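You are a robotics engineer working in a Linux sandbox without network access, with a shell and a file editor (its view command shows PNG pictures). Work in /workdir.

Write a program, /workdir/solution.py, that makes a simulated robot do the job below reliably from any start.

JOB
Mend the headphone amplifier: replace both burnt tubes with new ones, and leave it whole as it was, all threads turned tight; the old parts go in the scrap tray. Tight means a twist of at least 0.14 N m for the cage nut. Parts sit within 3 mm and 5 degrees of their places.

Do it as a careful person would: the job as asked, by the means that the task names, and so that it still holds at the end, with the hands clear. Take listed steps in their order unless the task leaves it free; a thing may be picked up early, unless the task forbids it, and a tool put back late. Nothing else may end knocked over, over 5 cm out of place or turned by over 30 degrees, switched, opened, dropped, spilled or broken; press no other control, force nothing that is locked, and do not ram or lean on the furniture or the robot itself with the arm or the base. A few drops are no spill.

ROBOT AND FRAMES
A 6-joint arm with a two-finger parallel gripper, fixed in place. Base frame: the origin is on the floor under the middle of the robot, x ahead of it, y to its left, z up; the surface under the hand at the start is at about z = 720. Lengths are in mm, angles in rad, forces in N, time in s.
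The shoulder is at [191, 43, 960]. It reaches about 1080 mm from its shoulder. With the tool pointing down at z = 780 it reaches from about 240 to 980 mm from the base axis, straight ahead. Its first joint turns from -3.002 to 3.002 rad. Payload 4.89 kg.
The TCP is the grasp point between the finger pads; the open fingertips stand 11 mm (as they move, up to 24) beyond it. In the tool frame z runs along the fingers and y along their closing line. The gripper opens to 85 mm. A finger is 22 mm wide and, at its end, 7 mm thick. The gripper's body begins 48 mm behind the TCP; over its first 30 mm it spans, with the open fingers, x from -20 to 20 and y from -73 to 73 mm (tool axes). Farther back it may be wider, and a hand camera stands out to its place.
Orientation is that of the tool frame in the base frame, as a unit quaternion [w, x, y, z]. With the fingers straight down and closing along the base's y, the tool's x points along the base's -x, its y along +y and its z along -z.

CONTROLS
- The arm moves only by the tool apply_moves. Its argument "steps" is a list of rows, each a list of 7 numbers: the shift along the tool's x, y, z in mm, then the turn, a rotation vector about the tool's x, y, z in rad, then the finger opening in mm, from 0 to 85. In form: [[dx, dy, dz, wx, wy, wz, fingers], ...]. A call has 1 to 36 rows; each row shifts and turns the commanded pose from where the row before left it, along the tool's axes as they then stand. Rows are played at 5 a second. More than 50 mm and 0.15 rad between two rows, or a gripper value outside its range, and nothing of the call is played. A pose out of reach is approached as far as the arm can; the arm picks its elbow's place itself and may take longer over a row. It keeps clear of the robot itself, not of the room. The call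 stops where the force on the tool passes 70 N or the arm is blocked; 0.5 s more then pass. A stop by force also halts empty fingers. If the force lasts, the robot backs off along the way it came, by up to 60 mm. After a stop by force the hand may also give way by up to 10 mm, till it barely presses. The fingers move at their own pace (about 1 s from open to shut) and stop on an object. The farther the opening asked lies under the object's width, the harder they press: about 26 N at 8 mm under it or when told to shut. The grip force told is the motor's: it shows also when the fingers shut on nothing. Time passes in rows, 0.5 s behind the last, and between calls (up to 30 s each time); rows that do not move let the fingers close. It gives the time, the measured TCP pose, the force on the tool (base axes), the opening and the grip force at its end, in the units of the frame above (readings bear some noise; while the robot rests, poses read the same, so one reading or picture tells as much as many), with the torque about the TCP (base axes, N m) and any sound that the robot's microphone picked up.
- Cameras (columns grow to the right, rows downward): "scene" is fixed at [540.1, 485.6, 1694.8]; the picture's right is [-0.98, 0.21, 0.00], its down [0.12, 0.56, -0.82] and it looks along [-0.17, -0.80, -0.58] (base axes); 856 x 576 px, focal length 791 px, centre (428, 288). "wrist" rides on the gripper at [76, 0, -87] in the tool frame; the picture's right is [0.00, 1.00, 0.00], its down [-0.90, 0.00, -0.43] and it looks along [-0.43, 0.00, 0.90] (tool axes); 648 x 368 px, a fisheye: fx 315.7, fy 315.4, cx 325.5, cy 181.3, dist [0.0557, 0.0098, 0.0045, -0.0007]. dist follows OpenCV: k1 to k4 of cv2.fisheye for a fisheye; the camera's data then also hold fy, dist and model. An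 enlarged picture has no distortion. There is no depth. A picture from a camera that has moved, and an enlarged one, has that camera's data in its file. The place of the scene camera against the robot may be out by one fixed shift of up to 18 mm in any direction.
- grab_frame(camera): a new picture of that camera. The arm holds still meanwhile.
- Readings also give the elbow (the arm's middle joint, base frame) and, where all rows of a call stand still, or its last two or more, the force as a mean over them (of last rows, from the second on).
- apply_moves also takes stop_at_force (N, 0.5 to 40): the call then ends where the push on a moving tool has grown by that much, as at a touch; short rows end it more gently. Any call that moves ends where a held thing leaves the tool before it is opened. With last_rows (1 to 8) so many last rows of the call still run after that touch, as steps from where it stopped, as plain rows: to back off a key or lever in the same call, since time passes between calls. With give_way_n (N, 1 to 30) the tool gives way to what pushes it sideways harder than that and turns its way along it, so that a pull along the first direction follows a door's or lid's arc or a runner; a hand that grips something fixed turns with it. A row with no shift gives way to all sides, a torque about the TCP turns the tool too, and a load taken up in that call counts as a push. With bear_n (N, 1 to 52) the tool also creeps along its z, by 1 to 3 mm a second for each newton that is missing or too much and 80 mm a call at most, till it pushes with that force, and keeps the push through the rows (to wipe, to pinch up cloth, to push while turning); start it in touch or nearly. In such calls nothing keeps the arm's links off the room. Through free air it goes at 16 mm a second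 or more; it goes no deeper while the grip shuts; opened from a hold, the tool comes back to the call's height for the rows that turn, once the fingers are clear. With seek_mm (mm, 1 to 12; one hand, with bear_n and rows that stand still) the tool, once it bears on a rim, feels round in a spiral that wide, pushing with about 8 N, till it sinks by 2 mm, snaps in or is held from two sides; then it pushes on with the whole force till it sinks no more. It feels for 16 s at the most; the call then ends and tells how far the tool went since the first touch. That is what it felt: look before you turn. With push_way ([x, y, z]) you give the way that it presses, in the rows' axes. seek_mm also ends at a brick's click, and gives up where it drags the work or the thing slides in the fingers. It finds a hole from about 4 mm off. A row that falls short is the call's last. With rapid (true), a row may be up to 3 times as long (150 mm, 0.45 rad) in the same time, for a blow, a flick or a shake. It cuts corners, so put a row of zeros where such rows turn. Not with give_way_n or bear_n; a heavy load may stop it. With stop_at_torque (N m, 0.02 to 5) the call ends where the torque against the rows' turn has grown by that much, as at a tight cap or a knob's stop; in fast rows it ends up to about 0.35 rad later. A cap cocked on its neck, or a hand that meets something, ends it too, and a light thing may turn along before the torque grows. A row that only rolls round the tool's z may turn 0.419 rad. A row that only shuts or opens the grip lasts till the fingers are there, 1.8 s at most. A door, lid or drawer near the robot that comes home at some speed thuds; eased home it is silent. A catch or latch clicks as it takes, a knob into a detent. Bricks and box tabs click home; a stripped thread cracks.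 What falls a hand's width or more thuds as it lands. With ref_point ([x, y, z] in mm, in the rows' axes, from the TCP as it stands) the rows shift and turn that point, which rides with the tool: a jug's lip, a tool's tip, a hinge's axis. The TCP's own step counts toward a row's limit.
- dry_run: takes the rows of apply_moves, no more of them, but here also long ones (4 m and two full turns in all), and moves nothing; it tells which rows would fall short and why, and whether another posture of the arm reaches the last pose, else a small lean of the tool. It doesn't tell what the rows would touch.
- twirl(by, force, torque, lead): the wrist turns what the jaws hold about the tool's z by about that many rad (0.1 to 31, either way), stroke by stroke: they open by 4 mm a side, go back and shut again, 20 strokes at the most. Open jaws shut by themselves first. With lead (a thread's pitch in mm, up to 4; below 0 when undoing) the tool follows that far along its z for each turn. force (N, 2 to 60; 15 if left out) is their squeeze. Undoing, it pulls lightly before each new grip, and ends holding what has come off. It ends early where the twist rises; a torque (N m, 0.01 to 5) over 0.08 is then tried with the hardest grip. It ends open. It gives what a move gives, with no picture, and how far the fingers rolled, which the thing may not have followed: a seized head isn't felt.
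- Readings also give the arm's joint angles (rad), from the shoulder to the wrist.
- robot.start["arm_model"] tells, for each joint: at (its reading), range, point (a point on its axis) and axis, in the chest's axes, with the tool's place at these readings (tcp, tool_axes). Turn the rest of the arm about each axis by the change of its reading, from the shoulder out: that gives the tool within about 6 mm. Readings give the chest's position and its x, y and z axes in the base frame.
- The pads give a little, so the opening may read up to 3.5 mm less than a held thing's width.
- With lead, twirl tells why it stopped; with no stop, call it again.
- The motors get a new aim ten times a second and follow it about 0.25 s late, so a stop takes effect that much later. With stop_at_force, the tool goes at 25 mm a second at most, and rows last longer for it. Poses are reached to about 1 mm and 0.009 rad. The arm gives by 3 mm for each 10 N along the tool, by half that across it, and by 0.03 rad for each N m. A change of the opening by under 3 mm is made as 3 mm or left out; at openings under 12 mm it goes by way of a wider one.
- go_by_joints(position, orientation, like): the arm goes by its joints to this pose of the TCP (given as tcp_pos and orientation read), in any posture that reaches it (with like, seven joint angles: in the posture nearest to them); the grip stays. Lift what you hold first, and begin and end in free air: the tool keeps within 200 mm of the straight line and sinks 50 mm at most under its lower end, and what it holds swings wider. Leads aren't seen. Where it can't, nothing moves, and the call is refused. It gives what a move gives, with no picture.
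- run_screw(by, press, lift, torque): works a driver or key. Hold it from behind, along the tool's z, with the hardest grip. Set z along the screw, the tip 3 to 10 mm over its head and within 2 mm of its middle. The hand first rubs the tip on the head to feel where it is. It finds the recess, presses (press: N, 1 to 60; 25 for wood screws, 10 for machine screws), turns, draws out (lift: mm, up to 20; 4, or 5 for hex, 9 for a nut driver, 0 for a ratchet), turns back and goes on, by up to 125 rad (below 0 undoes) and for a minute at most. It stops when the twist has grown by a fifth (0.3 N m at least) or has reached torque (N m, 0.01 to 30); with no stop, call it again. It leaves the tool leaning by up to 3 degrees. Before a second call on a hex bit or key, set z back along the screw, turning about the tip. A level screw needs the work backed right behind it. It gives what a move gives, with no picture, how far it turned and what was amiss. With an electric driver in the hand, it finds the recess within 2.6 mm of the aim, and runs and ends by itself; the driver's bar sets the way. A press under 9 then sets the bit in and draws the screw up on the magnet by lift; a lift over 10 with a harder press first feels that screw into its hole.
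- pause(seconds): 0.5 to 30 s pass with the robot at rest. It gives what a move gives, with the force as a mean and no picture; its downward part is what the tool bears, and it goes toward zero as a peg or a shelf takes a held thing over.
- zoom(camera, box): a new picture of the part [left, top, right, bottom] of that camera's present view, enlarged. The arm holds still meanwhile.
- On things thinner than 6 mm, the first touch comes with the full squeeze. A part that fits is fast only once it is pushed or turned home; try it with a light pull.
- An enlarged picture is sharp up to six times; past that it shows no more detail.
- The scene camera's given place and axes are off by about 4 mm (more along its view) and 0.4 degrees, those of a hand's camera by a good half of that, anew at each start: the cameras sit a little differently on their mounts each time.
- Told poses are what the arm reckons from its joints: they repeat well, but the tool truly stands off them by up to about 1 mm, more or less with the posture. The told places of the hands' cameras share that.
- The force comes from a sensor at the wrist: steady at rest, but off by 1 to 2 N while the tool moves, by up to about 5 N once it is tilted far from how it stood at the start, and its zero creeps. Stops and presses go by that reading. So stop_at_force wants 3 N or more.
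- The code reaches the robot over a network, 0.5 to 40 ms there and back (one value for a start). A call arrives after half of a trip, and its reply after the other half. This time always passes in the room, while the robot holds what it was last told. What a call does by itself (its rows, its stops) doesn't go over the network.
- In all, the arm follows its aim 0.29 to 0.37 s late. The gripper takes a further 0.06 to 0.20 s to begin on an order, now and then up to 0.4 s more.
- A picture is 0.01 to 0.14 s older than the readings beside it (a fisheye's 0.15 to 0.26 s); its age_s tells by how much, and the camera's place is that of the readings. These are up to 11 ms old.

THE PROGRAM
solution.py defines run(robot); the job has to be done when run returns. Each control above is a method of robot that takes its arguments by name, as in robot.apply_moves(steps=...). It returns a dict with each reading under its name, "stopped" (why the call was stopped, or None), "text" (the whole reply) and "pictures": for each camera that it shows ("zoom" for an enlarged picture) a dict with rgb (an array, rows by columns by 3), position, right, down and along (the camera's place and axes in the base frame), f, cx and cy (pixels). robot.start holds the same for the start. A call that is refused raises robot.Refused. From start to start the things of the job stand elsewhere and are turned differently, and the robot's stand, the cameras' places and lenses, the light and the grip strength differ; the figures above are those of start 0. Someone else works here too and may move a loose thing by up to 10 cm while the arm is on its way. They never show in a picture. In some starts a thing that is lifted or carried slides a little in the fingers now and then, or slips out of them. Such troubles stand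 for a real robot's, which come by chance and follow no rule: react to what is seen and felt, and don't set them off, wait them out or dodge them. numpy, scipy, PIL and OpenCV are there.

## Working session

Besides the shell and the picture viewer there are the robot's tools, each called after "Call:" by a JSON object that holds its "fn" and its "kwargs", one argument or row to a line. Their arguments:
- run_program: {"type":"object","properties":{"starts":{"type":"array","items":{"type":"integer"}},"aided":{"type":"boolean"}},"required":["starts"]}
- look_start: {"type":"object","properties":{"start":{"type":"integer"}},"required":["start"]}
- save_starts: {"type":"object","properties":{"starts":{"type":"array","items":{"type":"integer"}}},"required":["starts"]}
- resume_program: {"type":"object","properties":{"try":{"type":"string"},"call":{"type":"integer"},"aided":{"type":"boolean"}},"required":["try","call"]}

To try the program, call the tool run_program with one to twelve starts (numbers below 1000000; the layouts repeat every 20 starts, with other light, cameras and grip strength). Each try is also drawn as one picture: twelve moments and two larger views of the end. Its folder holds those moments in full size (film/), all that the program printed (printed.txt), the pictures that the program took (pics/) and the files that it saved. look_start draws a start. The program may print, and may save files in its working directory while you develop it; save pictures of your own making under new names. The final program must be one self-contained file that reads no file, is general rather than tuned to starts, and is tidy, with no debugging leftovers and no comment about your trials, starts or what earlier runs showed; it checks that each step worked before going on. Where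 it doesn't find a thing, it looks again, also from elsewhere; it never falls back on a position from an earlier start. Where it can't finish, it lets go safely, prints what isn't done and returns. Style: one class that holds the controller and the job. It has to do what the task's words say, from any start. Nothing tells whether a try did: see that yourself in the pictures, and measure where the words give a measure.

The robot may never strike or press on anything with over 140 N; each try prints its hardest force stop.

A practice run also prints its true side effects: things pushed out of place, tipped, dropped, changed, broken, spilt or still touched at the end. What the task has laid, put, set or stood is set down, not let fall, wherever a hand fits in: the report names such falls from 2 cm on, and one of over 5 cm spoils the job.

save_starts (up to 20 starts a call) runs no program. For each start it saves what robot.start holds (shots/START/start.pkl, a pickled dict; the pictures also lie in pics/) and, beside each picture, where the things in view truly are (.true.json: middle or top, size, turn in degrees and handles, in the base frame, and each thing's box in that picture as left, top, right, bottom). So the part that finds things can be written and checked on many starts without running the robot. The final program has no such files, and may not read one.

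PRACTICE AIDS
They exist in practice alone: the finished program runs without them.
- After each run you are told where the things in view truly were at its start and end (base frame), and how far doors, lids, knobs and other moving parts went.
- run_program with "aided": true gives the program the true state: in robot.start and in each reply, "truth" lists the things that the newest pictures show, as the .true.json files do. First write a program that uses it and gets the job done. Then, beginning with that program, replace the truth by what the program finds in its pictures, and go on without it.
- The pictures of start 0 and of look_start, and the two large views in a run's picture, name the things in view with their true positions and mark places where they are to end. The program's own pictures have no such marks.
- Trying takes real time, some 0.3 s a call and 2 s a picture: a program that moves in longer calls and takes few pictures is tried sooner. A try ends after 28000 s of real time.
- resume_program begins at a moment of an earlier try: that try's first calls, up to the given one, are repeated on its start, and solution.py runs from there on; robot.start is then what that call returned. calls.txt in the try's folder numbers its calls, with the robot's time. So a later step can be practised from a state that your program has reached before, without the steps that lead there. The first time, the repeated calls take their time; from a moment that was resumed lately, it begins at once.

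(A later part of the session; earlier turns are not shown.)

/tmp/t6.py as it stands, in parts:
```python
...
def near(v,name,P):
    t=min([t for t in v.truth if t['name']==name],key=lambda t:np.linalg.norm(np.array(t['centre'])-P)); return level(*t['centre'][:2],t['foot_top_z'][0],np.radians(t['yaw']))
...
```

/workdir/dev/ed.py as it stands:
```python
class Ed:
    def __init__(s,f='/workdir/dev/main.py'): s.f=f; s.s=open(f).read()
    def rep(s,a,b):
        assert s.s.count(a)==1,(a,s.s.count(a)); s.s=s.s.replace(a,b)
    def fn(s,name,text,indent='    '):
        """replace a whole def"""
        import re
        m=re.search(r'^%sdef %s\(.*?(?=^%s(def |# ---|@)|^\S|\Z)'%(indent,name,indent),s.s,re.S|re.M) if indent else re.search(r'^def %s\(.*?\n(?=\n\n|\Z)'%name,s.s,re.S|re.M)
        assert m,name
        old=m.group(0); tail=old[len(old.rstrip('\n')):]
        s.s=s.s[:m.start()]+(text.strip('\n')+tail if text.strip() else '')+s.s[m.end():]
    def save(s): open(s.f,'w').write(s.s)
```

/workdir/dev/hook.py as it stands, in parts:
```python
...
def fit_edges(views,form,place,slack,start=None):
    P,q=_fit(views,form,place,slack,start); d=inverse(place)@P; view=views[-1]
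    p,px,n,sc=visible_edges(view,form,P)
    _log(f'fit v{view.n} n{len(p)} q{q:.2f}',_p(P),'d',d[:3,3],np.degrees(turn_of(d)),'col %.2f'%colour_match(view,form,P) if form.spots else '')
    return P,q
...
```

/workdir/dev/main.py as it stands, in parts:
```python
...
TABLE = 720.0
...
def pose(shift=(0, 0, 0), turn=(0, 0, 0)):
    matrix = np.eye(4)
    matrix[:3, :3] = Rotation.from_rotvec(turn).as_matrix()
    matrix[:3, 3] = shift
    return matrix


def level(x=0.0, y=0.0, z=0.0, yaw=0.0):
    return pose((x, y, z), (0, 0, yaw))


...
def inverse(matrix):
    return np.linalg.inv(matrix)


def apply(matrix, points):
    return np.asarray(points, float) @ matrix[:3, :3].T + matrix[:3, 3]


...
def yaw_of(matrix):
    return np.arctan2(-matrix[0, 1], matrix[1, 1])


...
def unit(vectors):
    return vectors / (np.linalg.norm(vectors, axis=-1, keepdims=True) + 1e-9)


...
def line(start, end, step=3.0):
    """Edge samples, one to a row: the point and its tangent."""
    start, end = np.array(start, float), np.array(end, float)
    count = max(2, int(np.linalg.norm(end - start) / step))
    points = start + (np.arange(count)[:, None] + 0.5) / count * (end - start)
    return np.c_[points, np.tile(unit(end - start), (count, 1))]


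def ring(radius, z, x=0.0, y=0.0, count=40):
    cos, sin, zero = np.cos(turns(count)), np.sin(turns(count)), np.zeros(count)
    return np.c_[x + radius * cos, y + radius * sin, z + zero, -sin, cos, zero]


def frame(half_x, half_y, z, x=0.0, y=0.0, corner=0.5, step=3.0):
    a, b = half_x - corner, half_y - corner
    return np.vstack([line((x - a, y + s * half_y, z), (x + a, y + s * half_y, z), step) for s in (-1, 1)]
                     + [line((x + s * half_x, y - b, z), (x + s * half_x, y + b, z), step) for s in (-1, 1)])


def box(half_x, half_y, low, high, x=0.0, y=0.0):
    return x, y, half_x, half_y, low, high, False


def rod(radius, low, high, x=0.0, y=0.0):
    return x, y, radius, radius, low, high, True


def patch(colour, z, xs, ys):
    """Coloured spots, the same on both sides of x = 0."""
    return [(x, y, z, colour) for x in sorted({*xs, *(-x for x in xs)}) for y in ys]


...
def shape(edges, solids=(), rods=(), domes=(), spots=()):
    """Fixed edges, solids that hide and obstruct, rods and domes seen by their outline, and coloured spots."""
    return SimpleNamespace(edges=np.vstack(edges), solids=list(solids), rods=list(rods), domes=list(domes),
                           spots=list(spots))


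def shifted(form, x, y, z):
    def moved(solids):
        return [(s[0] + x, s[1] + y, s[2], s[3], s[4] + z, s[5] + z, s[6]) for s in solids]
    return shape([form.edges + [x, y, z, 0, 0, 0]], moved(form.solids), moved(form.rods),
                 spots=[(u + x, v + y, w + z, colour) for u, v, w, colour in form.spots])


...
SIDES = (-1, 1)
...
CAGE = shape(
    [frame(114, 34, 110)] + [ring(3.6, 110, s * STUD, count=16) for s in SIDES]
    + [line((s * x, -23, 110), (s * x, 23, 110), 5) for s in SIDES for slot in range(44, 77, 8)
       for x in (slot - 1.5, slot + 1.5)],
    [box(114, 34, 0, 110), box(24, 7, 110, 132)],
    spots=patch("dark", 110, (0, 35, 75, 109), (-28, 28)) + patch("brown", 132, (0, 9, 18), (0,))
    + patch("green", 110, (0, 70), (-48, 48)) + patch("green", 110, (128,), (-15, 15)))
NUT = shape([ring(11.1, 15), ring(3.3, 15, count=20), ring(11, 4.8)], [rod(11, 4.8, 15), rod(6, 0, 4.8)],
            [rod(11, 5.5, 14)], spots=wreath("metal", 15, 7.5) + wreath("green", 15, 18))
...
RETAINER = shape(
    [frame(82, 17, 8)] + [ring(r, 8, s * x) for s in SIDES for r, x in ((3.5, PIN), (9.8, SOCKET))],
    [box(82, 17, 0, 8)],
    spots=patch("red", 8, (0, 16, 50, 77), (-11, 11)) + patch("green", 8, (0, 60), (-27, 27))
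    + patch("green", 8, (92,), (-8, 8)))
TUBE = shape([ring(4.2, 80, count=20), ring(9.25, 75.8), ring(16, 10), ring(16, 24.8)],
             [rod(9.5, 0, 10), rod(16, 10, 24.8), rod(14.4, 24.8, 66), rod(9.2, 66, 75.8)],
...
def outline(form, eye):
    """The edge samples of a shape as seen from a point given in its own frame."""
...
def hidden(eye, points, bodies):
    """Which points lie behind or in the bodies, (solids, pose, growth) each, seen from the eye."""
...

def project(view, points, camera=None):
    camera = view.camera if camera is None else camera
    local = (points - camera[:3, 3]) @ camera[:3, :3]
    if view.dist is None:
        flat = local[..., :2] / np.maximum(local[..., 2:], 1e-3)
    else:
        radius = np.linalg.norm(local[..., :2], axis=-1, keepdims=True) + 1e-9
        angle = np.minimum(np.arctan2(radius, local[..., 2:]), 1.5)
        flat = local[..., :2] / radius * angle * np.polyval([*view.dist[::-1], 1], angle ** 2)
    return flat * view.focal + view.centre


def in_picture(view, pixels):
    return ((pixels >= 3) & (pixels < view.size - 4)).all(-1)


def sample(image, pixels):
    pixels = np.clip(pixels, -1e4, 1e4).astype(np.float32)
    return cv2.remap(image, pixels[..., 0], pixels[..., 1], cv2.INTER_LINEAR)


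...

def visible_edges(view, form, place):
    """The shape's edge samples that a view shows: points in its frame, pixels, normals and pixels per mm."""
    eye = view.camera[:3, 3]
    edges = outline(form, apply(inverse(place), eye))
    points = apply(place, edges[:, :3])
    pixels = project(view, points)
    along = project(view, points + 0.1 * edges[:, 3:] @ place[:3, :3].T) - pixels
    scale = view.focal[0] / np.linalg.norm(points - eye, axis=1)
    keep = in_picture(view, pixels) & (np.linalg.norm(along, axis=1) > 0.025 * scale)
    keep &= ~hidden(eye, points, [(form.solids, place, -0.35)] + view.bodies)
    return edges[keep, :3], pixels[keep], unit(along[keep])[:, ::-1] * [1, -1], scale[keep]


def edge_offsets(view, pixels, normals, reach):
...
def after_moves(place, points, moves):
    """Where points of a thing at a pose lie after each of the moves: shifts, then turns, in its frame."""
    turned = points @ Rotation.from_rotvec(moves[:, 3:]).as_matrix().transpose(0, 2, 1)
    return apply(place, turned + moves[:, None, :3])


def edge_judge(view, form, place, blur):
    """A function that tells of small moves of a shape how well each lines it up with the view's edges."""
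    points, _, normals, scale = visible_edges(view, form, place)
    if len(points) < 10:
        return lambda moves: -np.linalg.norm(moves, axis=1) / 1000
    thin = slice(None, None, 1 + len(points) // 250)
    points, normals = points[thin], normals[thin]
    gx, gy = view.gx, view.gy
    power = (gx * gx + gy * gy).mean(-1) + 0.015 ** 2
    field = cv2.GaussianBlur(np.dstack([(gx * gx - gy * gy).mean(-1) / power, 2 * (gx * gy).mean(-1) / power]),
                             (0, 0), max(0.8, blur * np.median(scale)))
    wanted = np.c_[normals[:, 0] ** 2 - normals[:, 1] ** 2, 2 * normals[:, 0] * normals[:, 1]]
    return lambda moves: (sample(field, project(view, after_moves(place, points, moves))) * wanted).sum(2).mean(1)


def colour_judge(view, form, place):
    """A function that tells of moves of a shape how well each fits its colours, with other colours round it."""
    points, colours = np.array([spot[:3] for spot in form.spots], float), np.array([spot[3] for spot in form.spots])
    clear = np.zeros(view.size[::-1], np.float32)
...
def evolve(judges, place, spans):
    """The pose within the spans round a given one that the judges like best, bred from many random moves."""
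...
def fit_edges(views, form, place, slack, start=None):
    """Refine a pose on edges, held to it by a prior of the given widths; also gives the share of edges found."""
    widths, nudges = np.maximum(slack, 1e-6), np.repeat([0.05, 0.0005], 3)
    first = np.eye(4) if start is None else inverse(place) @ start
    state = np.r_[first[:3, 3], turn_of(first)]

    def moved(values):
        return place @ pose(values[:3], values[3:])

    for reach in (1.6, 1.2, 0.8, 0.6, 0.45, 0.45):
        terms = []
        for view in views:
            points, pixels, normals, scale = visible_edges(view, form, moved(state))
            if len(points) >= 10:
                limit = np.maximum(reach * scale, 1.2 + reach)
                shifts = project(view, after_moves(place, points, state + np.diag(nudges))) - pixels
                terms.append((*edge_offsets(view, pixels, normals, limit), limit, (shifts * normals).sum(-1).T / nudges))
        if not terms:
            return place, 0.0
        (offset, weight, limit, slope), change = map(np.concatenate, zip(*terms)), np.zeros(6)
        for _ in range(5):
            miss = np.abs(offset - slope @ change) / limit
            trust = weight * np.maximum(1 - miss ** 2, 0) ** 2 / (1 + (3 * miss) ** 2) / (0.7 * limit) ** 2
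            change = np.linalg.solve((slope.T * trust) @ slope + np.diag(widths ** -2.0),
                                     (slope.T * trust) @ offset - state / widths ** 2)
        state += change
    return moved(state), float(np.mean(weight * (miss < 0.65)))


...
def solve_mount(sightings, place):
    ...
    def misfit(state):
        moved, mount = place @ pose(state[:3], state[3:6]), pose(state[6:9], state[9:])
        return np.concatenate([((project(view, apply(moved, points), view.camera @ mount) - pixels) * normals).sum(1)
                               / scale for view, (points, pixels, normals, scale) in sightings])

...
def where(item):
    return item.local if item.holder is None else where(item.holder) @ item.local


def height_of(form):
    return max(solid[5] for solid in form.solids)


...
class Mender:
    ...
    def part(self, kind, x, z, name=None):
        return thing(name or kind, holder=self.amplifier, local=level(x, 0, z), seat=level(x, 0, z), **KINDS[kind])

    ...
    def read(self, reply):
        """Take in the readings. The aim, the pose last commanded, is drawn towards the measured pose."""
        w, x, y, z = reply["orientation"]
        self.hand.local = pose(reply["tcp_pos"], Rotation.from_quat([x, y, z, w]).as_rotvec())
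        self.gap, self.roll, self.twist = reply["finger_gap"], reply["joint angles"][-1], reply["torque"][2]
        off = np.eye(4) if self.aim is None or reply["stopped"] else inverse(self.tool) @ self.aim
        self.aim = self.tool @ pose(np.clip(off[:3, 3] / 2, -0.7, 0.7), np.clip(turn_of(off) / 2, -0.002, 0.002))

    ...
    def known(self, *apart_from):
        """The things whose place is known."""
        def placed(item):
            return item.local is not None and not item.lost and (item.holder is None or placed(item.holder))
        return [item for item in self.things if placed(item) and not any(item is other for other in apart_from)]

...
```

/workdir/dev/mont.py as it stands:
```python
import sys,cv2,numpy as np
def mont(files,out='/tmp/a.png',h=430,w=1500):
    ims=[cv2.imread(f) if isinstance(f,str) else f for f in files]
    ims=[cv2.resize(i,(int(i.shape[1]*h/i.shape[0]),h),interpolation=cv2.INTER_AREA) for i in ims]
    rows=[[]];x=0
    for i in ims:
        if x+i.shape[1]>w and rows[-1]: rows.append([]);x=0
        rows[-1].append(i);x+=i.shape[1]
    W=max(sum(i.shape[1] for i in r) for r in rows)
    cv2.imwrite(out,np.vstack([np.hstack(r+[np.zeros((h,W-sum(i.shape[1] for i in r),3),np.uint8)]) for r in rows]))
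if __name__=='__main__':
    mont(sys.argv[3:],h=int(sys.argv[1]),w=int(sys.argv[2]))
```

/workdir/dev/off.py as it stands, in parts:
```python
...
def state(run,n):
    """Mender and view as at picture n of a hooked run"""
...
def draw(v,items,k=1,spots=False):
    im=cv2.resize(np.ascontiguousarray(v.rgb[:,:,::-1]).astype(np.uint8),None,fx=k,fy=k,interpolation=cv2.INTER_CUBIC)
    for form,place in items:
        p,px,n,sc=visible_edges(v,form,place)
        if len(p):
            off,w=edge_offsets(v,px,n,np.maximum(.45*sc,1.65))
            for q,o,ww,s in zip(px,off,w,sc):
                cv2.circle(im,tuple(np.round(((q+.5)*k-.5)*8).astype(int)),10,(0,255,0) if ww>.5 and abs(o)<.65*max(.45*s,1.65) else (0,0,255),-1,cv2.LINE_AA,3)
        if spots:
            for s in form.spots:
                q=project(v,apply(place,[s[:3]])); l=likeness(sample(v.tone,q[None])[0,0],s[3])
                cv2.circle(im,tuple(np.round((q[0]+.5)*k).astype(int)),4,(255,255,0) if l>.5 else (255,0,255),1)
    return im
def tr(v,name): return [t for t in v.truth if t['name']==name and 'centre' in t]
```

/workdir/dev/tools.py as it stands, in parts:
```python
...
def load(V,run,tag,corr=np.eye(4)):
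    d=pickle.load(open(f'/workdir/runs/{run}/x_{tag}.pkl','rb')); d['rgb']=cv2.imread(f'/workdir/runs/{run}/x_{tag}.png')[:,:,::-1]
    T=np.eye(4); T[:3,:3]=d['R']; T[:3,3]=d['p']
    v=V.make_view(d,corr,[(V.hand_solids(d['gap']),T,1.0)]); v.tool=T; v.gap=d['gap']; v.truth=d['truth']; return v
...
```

View /tmp/a.png

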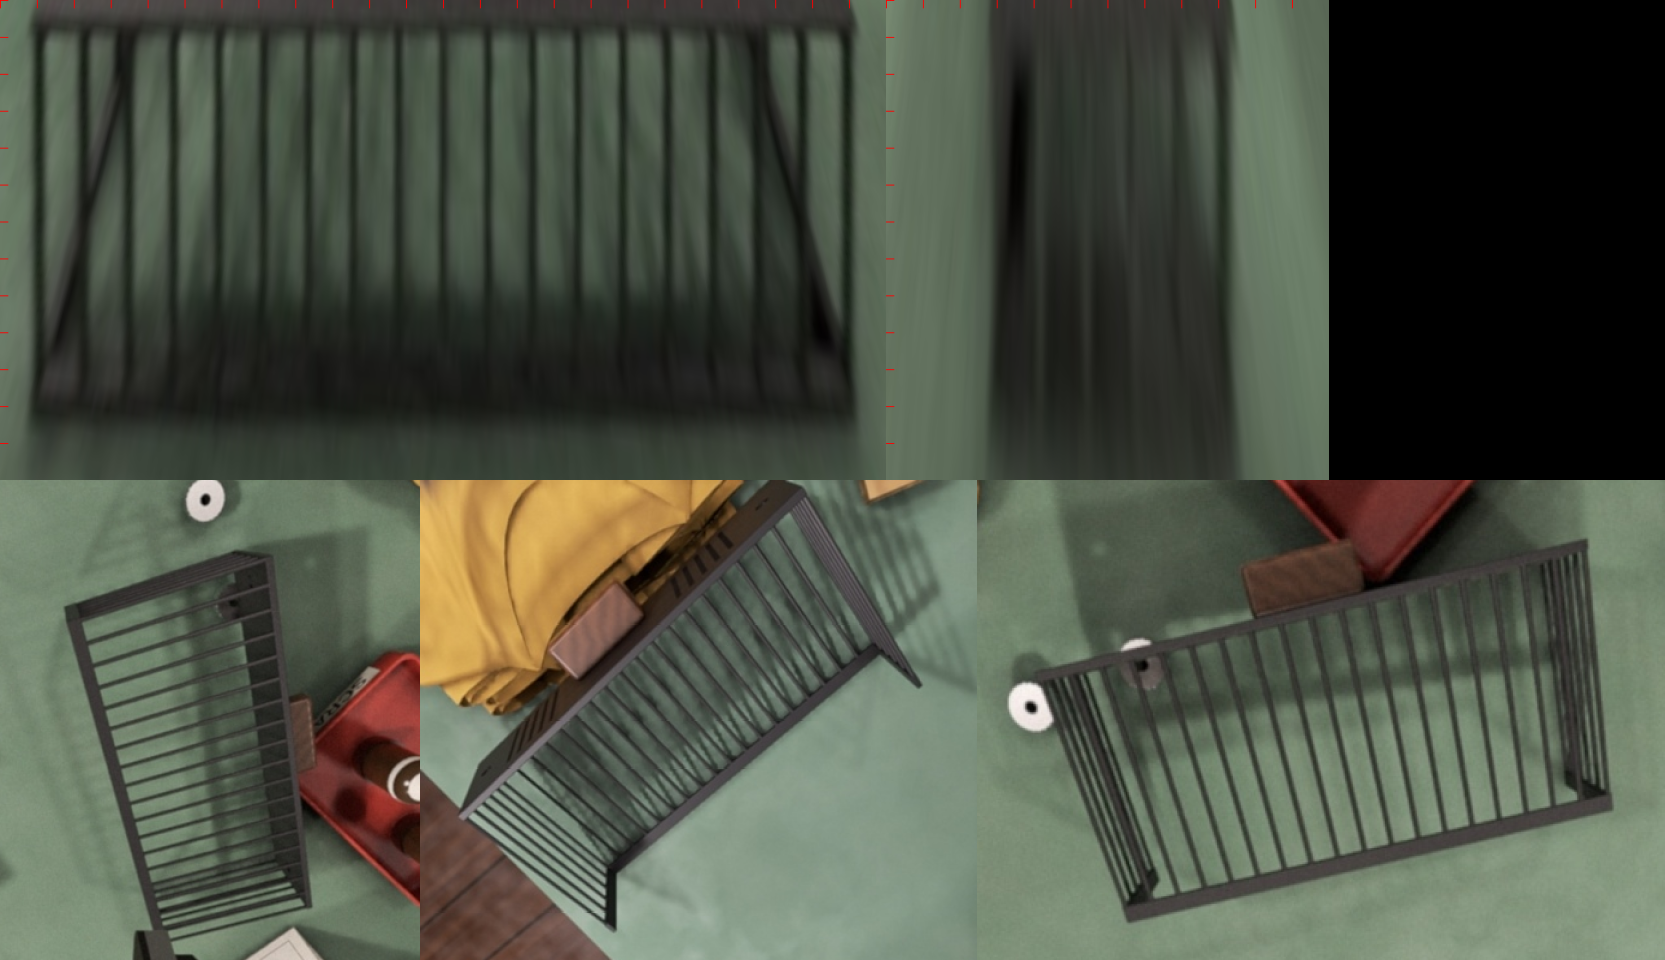

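```bash
cd /workdir && python3 - <<'E'
import sys; sys.path.insert(0,'dev')
from ed import Ed
e=Ed()
e.rep('''NUT = shape([ring(11.1, 15)''','''CAGE_TOPPLED = shape(
    [frame(114, 34, 110), frame(114, 34, 106), frame(24, 7, 132)]
    + [line((s * 24, y, 110), (s * 24, y, 132)) for s in SIDES for y in (-7, 7)]
    + [line((-114, -34, z), (114, -34, z)) for z in (0, 8)]
    + [line((s * 114, -34, z), (s * 114, 34, z)) for s in SIDES for z in (0, 8)],
    [box(114, 34, 106, 110), box(24, 7, 110, 132)],
    [rod(1.3, 10, 104, x, -31.6) for x in np.linspace(-111.6, 111.6, 19)],
    spots=patch("dark", 108, (0, 35, 75, 109), (-28, 28)) + patch("dark", 4, (0, 35, 75, 109), (-32,))
    + patch("brown", 123, (0, 9, 18), (0,)) + patch("green", -14, (0, 70), (-32,)) + patch("green", 55, (130,), (-32,)))
NUT = shape([ring(11.1, 15)''')
e.rep('''TUBE = shape([ring(4.2''','''RETAINER_TOPPLED = shape([RETAINER.edges, frame(82, 17, 0)], RETAINER.solids, spots=RETAINER.spots)
TUBE = shape([ring(4.2''')
e.fn('visible_edges','''
def visible_edges(view, form, place):
    """The shape's edge samples that a view shows, with their pixels, normals and pixels per mm."""
    eye = view.camera[:3, 3]
    edges = outline(form, apply(inverse(place), eye))
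    points = apply(place, edges[:, :3])
    pixels = project(view, points)
    along = project(view, points + 0.1 * edges[:, 3:] @ place[:3, :3].T) - pixels
    scale = view.focal[0] / np.linalg.norm(points - eye, axis=1)
    keep = in_picture(view, pixels) & (np.linalg.norm(along, axis=1) > 0.025 * scale)
    keep &= ~hidden(eye, points, [(form.solids, place, -0.35)] + view.bodies)
    return edges[keep], pixels[keep], unit(along[keep])[:, ::-1] * [1, -1], scale[keep]
''',indent='')
e.fn('edge_judge','''
def edge_judge(view, form, place, blur):
    """A function that tells of moves of a shape how well each lines it up with the view's edges."""
    edges, _, _, scale = visible_edges(view, form, place)
    if len(edges) < 10:
        return lambda moves: -np.linalg.norm(moves, axis=1) / 1000
    edges = edges[::1 + len(edges) // (250 if blur < 2 else 80)]
    gx, gy = view.gx, view.gy
    power = (gx * gx + gy * gy).mean(-1) + 0.015 ** 2
    field = cv2.GaussianBlur(np.dstack([(gy * gy - gx * gx).mean(-1) / power, -2 * (gx * gy).mean(-1) / power]),
                             (0, 0), max(0.8, blur * np.median(scale)))

    def judge(moves):
        pixels, ahead = (project(view, after_moves(place, edges[:, :3] + step * edges[:, 3:], moves)) for step in (0, 1))
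        along, grain = unit(ahead - pixels).T, sample(field, pixels).T
        return (grain[0] * (along[0] ** 2 - along[1] ** 2) + grain[1] * 2 * along[0] * along[1]).mean(0)
    return judge
''',indent='')
e.rep('''            points, pixels, normals, scale = visible_edges(view, form, moved(state))
            if len(points) >= 10:
                limit = np.maximum(reach * scale, 1.2 + reach)
                shifts = project(view, after_moves(place, points, state + np.diag(nudges))) - pixels
''','''            edges, pixels, normals, scale = visible_edges(view, form, moved(state))
            if len(edges) >= 10:
                limit = np.maximum(reach * scale, 1.2 + reach)
                shifts = project(view, after_moves(place, edges[:, :3], state + np.diag(nudges))) - pixels
''')
e.rep('''        return np.concatenate([((project(view, apply(moved, points), view.camera @ mount) - pixels) * normals).sum(1)
                               / scale for view, (points, pixels, normals, scale) in sightings])''','''        return np.concatenate([((project(view, apply(moved, edges[:, :3]), view.camera @ mount) - pixels)
                                * normals).sum(1) / scale for view, (edges, pixels, normals, scale) in sightings])''')
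e.rep('''def shifted(form, x, y, z):''','''def shifted(form, x, y, z):''')
e.fn('tumbled','''
def tumbled(views, form, roll, near, radius, bodies):
    """The pose of a fallen shape, rolled by about so much, near a pose and among bodies; and its share of edges."""
    top, rolled = form.spots[0][2], pose(turn=(roll, 0, 0))
    form, axes = shifted(form, 0, 0, -top), np.abs(rolled[:3, :3].T)
    place = level(*near[:2, 3], TABLE + 90, yaw_of(near)) @ rolled
    for shifts, turning, blur in (([radius, radius, 90], [0.9, 0.7, 1.6], 6), ([25, 25, 25], [0.4, 0.15, 0.15], 2.5),
                                  ([7, 7, 7], [0.15, 0.04, 0.04], 0.8)):
        judges = [colour_judge(view, form, place) for view in views]
        judges += [edge_judge(among(view, bodies if blur < 2 else []), form, place, blur) for view in views]
        place = evolve(judges, place, np.r_[axes @ shifts, axes @ turning])
    place, share = fit_edges([among(view, bodies) for view in views], form, place, [3, 3, 3, 0.1, 0.03, 0.03])
    return place @ level(z=-top), share
''',indent='')
e.rep('''def project(view, points, camera=None):''','''def among(view, bodies):
    """The view, with these bodies hiding things as well."""
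    return SimpleNamespace(**{**vars(view), "bodies": view.bodies + bodies})


def project(view, points, camera=None):''')
e.save()
s=open('dev/off.py').read(); open('dev/off.py','w').write(s)
E
cat > /tmp/t20.py <<'E'
import sys; sys.path.insert(0,'/workdir/dev')
from off import *
cases=[('011_start3',412,'cage'),('011_start12',398,'cage'),('011_start5',192,'retainer'),('011_start8',192,'retainer'),('011_start6',241,'retainer'),('011_start2',141,'cage')]
if len(sys.argv)>1: cases=[cases[int(a)] for a in sys.argv[1:]]
ims=[]
for run,n,kind in cases:
    ms=[state(run,k) for k in range(n-6,n+1,2)]; m=ms[-1][0]; vs=[v for _,v in ms]; part=getattr(m,kind)
    for v in vs: v.bodies=v.hand+[(m.tray.form.solids,m.tray.local,2)]
    bodies=[(i.form.solids,where(i),-1) for i in m.known()]
    T=tr(vs[-1],'tube '+kind)[0]; res=[]; print(run,T['centre'],T['yaw'],T['tilt'])
    for form,roll in ([(CAGE,0),(CAGE_TOPPLED,np.pi/2),(CAGE_TOPPLED,-np.pi/2)] if kind=='cage' else [(RETAINER_TOPPLED,r) for r in (0,np.pi/2,-np.pi/2)]):
        t=time.time(); P,q=tumbled(vs,form,roll,part.local,130,bodies); res.append((q,form,P))
        print('   %.1fs q%.2f'%(time.time()-t,q),apply(P,(0,0,height_of(part.form)/2)),np.degrees(np.arctan2(P[1,0],P[0,0])).round(1),np.degrees(np.arccos(P[2,2])).round(1))
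    q,form,P=max(res,key=lambda r:r[0]); pickle.dump(P,open(f'/tmp/P_{run}.pkl','wb'))
    ims+=[draw(among(v,bodies),[(form,P)],1,True) for v in vs]
mont(ims,h=370,w=1500)
E
python3 /tmp/t20.py
```

```text
011_start3 [-98.0, -644.0, 771.0] -179.0 74
   8.6s q0.40 [-154.59 -598.28  808.82] 103.5 64.0
   10.1s q0.19 [-208.12 -648.35  842.63] 120.5 35.1
   10.9s q0.14 [-136.48 -647.38  937.74] 72.7 117.1
011_start12 [287.0, 705.0, 763.0] 26.0 90
   7.7s q0.13 [320.11 510.9  750.62] 17.3 77.9
   10.7s q0.06 [347.61 529.91 749.66] 53.0 74.4
   11.1s q0.46 [285.36 703.83 764.54] 25.3 88.6
011_start5 [500.0, -543.0, 775.0] -101.0 19
   6.9s q0.94 [ 498.2  -542.85  775.27] -101.3 20.6
   7.0s q0.93 [ 498.26 -542.87  775.18] -101.3 159.7
   7.3s q0.94 [ 498.21 -542.87  775.19] -101.3 20.4
011_start8 [658.0, -100.0, 783.0] -87.0 113
   7.9s q0.85 [ 656.5  -100.25  782.43] -87.3 67.5
   7.5s q0.86 [ 656.5  -100.25  782.43] -87.3 67.5
   6.8s q0.86 [ 656.43 -100.3   782.31] -87.3 112.4
011_start6 [588.0, 57.0, 863.0] -126.0 33
   7.0s q0.75 [589.08  58.32 863.29] -126.1 32.6
   7.0s q0.85 [589.18  58.39 863.3 ] -126.1 147.6
   7.4s q0.75 [589.08  58.32 863.29] -126.1 32.6
011_start2 [628.0, 534.0, 841.0] -73.0 7
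   7.5s q0.79 [629.44 534.21 839.69] -72.9 6.3
   9.3s q0.10 [675.57 543.66 881.  ] -76.0 69.3
   9.4s q0.06 [592.39 530.96 853.07] -68.2 30.7
```

```bash
cd /workdir && cat > /tmp/t22.py <<'E'
import sys; sys.path.insert(0,'/workdir/dev')
from off import *
ims=[]
for run,n,P in [('011_start3',412,level(-98,-644,771,np.radians(-179))@pose(turn=(np.radians(74),0,0))@level(z=-66)),('011_start12',398,pickle.load(open('/tmp/P_011_start12.pkl','rb')))]:
    ms=[state(run,k) for k in range(n-6,n+1,2)]; m=ms[-1][0]; vs=[v for _,v in ms]
    for v in vs: v.bodies=v.hand+[(m.tray.form.solids,m.tray.local,2)]
    print('last',m.cage.local[:3,3],np.degrees(yaw_of(m.cage.local)),'plate',apply(P,(0,0,108)))
    F=CAGE_TOPPLED
    P=evolve([edge_judge(v,F,P,.8) for v in vs],P,np.array([6,12,12,.1,.04,.04]))
    P,q=fit_edges(vs,F,P,[3,3,3,.1,.03,.03]); print(q,apply(P,(0,0,66)),np.degrees(np.arccos(P[2,2])))
    z=np.zeros((1,6))
    print('colour',[colour_judge(v,F,P)(z) for v in vs]); 
    for b in (6,2.5,.8): print('edge',b,[edge_judge(v,F,P,b)(z) for v in vs])
    for nm,G in (('rods',shape([F.edges[:1]],F.solids,F.rods)),('rest',shape([F.edges],F.solids))): print(nm,fit_edges(vs,G,P,[.01]*6)[1])
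    ims+=[draw(vs[k],[(F,P)],2,True)[:900,100:1200] for k in (1,3)]
mont(ims,h=600,w=1500)
E
python3 /tmp/t22.py
```

```text
last [-105.18 -735.79  928.13] 171.91150547917334 plate [ -98.7  -603.63  782.58]
0.7305683549787421 [ -96.88 -645.58  772.16] 74.31386787710917
colour [array([0.29], dtype=float32), array([0.54], dtype=float32), array([0.95], dtype=float32), array([0.87], dtype=float32)]
edge 6 [array([0.37]), array([0.41]), array([0.37]), array([0.38])]
edge 2.5 [array([0.54]), array([0.56]), array([0.54]), array([0.54])]
edge 0.8 [array([0.62]), array([0.67]), array([0.68]), array([0.67])]
rods 0.8064818854195688
rest 0.6924437778798834
last [332.26 614.82 927.8 ] 22.14896673812767 plate [267.58 741.87 765.58]
0.6768124391950587 [288.07 704.3  762.05] 89.72394091306712
colour [array([0.35], dtype=float32), array([0.43], dtype=float32), array([0.71], dtype=float32), array([1.08], dtype=float32)]
edge 6 [array([0.31]), array([0.24]), array([0.25]), array([0.24])]
edge 2.5 [array([0.54]), array([0.44]), array([0.44]), array([0.4])]
edge 0.8 [array([0.69]), array([0.67]), array([0.61]), array([0.56])]
rods 0.7531527831288857
rest 0.6284781262094853
```

View /tmp/a.png

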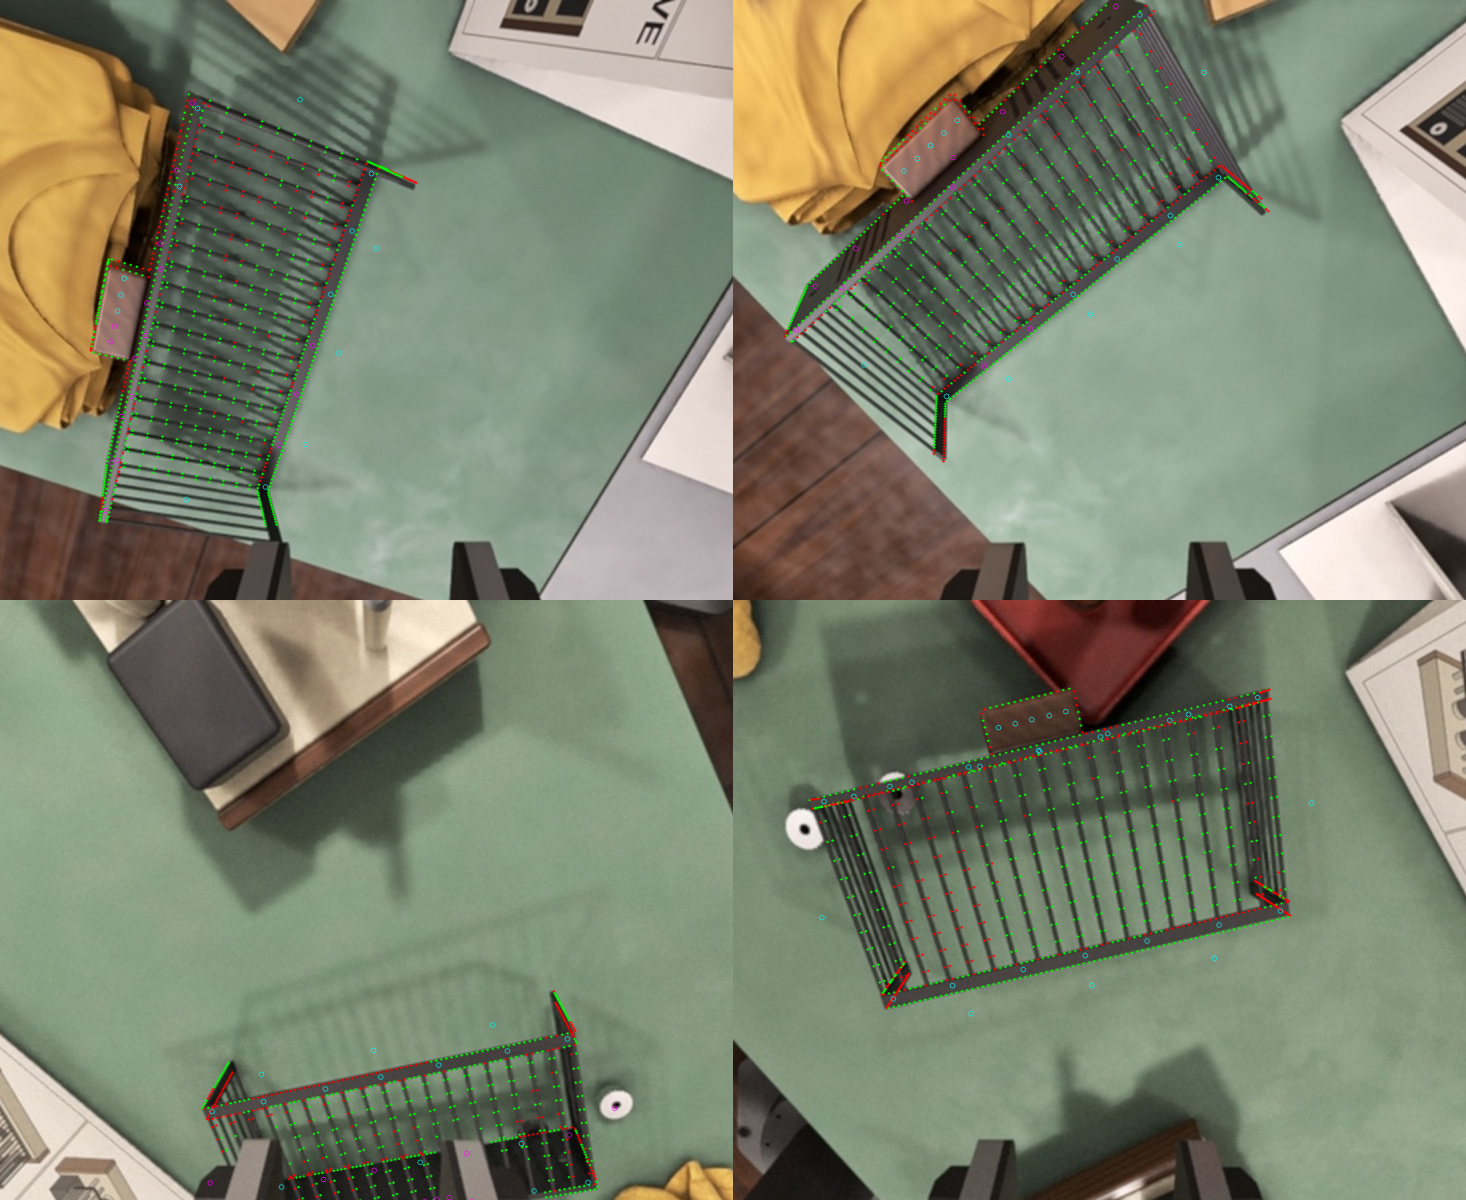

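```bash
cd /workdir && python3 - <<'E'
import sys; sys.path.insert(0,'dev')
from ed import Ed
e=Ed()
e.rep("[line((-114, -34, z), (114, -34, z)) for z in (0, 8)]","[line((-114, -34, z), (114, -34, z)) for z in (0, 9.5)]")
e.rep("for s in SIDES for z in (0, 8)],\n    [box(114, 34, 106","for s in SIDES for z in (0, 9.5)],\n    [box(114, 34, 106")
e.fn('tumbled','''
def tumbled(views, form, roll, near, radius, bodies):
    """The share of edges found and the pose of a shape that fell near a pose, among bodies, and rolled about so far."""
    middle, rolled = np.mean([spot[2] for spot in form.spots]), pose(turn=(roll, 0, 0))
    form, axes = shifted(form, 0, 0, -middle), np.abs(rolled[:3, :3].T)
    place = level(*near[:2, 3], TABLE + 90, yaw_of(near)) @ level(y=-middle * np.sin(roll)) @ rolled
    for shifts, turning, blur in (([radius, radius, 90], [0.9, 0.7, 1.6], 6), ([30, 30, 30], [0.4, 0.15, 0.2], 2.5),
                                  ([15, 10, 10], [0.2, 0.08, 0.06], 1), ([4, 4, 4], [0.1, 0.04, 0.02], 0.6)):
        judges = [colour_judge(view, form, place) for view in views]
        judges += [edge_judge(among(view, bodies if blur < 2 else []), form, place, blur) for view in views]
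        place = evolve(judges, place, np.r_[axes @ shifts, axes @ turning])
    place, share = fit_edges([among(view, bodies) for view in views], form, place, [3, 3, 3, 0.1, 0.03, 0.03])
    return share, place @ level(z=-middle)
''',indent='')
e.rep("uniform(-1, 1, (16000, 6))","uniform(-1, 1, (8000, 6))")
e.rep("np.split(moves, 8)]).argsort()[:200]]","np.split(moves, 4)]).argsort()[:150]]")
e.rep("maxiter=150, tol=0.002","maxiter=120, tol=0.002")
e.save()
E
sed -i 's/P,q=tumbled/q,P=tumbled/; s/for r in (0,np.pi\/2,-np.pi\/2)/for r in (0,)/' /tmp/t20.py; sed -i "s/('011_start2',141,'cage')\]/('011_start2',141,'cage'),('011_start14',193,'retainer'),('011_start7',399,'cage')]/; s/^if len(sys.argv)>1: cases=\[cases\[int(a)\] for a in sys.argv\[1:\]\]/R=int(sys.argv[1])/; s/part.local,130/part.local,R/" /tmp/t20.py; python3 /tmp/t20.py 110 > /tmp/o1 & python3 /tmp/t20.py 220 > /tmp/o2; wait; paste /tmp/o1 /tmp/o2 | tr -s ' '
```

```text
011_start3 [-98.0, -644.0, 771.0] -179.0 74	011_start3 [-98.0, -644.0, 771.0] -179.0 74
 8.6s q0.27 [-146.56 -598.95 816.86] 133.1 56.5	 7.3s q0.33 [-162.79 -595.21 782.38] 109.0 59.2
 9.6s q0.20 [-209.24 -647.66 843.49] 119.1 35.7	 8.4s q0.16 [-195.81 -659.17 847.02] 129.1 42.7
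 8.4s q0.09 [-177.2 -771.57 857.28] -131.6 29.9	 9.1s q0.17 [-310.73 -757.31 694.64] 128.3 78.7
011_start12 [287.0, 705.0, 763.0] 26.0 90	011_start12 [287.0, 705.0, 763.0] 26.0 90
 7.9s q0.18 [339.69 526.3 732.65] 70.7 66.2	 6.1s q0.19 [308.48 494.53 732.05] 25.7 64.5
 8.8s q0.07 [296.73 481.35 750.03] 44.7 74.8	 9.8s q0.08 [289.92 475.82 772.71] 42.9 99.2
 9.5s q0.62 [288.15 704.18 762.31] 25.2 89.8	 9.7s q0.62 [288.15 704.18 762.31] 25.2 89.8
011_start5 [500.0, -543.0, 775.0] -101.0 19	011_start5 [500.0, -543.0, 775.0] -101.0 19
 6.7s q0.94 [ 498.2 -542.85 775.27] -101.3 20.6	 6.7s q0.94 [ 498.21 -542.87 775.19] -101.3 20.4
011_start8 [658.0, -100.0, 783.0] -87.0 113	011_start8 [658.0, -100.0, 783.0] -87.0 113
 7.2s q0.42 [659.54 -99.17 780.1 ] -87.3 53.3	 7.3s q0.42 [ 659.6 -100.19 780.06] -87.3 53.2
011_start6 [588.0, 57.0, 863.0] -126.0 33	011_start6 [588.0, 57.0, 863.0] -126.0 33
 7.2s q0.76 [589.08 58.31 863.3 ] -126.1 32.6	 7.4s q0.75 [589.08 58.32 863.3 ] -126.1 32.6
011_start2 [628.0, 534.0, 841.0] -73.0 7	011_start2 [628.0, 534.0, 841.0] -73.0 7
 7.5s q0.79 [629.43 534.21 839.69] -72.9 6.3	 7.7s q0.79 [629.36 534.19 839.67] -72.8 6.1
 9.1s q0.10 [674.69 550.16 878.46] -74.1 69.7	 9.3s q0.07 [675.5 543.08 879.62] -73.2 70.0
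 10.3s q0.24 [622.34 532.76 840.73] -73.7 2.1	 10.1s q0.18 [618.85 526.56 846.46] -73.6 13.0
011_start14 [386.0, 451.0, 724.0] -80.0 0	011_start14 [386.0, 451.0, 724.0] -80.0 0
 5.6s q0.95 [385.27 450.59 723.88] -80.2 0.2	 5.9s q0.95 [385.27 450.59 723.88] -80.2 0.2
011_start7 [328.0, 742.0, 786.0] 14.0 0	011_start7 [328.0, 742.0, 786.0] 14.0 0
 7.1s q0.92 [329.53 741.21 785.84] 14.7 1.4	 7.0s q0.92 [329.53 741.21 785.84] 14.7 1.4
 8.8s q0.11 [315.35 787.15 814.43] 14.9 57.6	 9.0s q0.15 [309.61 766.9 797.97] 16.3 38.5
 9.6s q0.08 [364.43 731.34 894.95] 15.6 141.8	 8.6s q0.18 [341.21 695.52 879.24] 14.7 125.3
```

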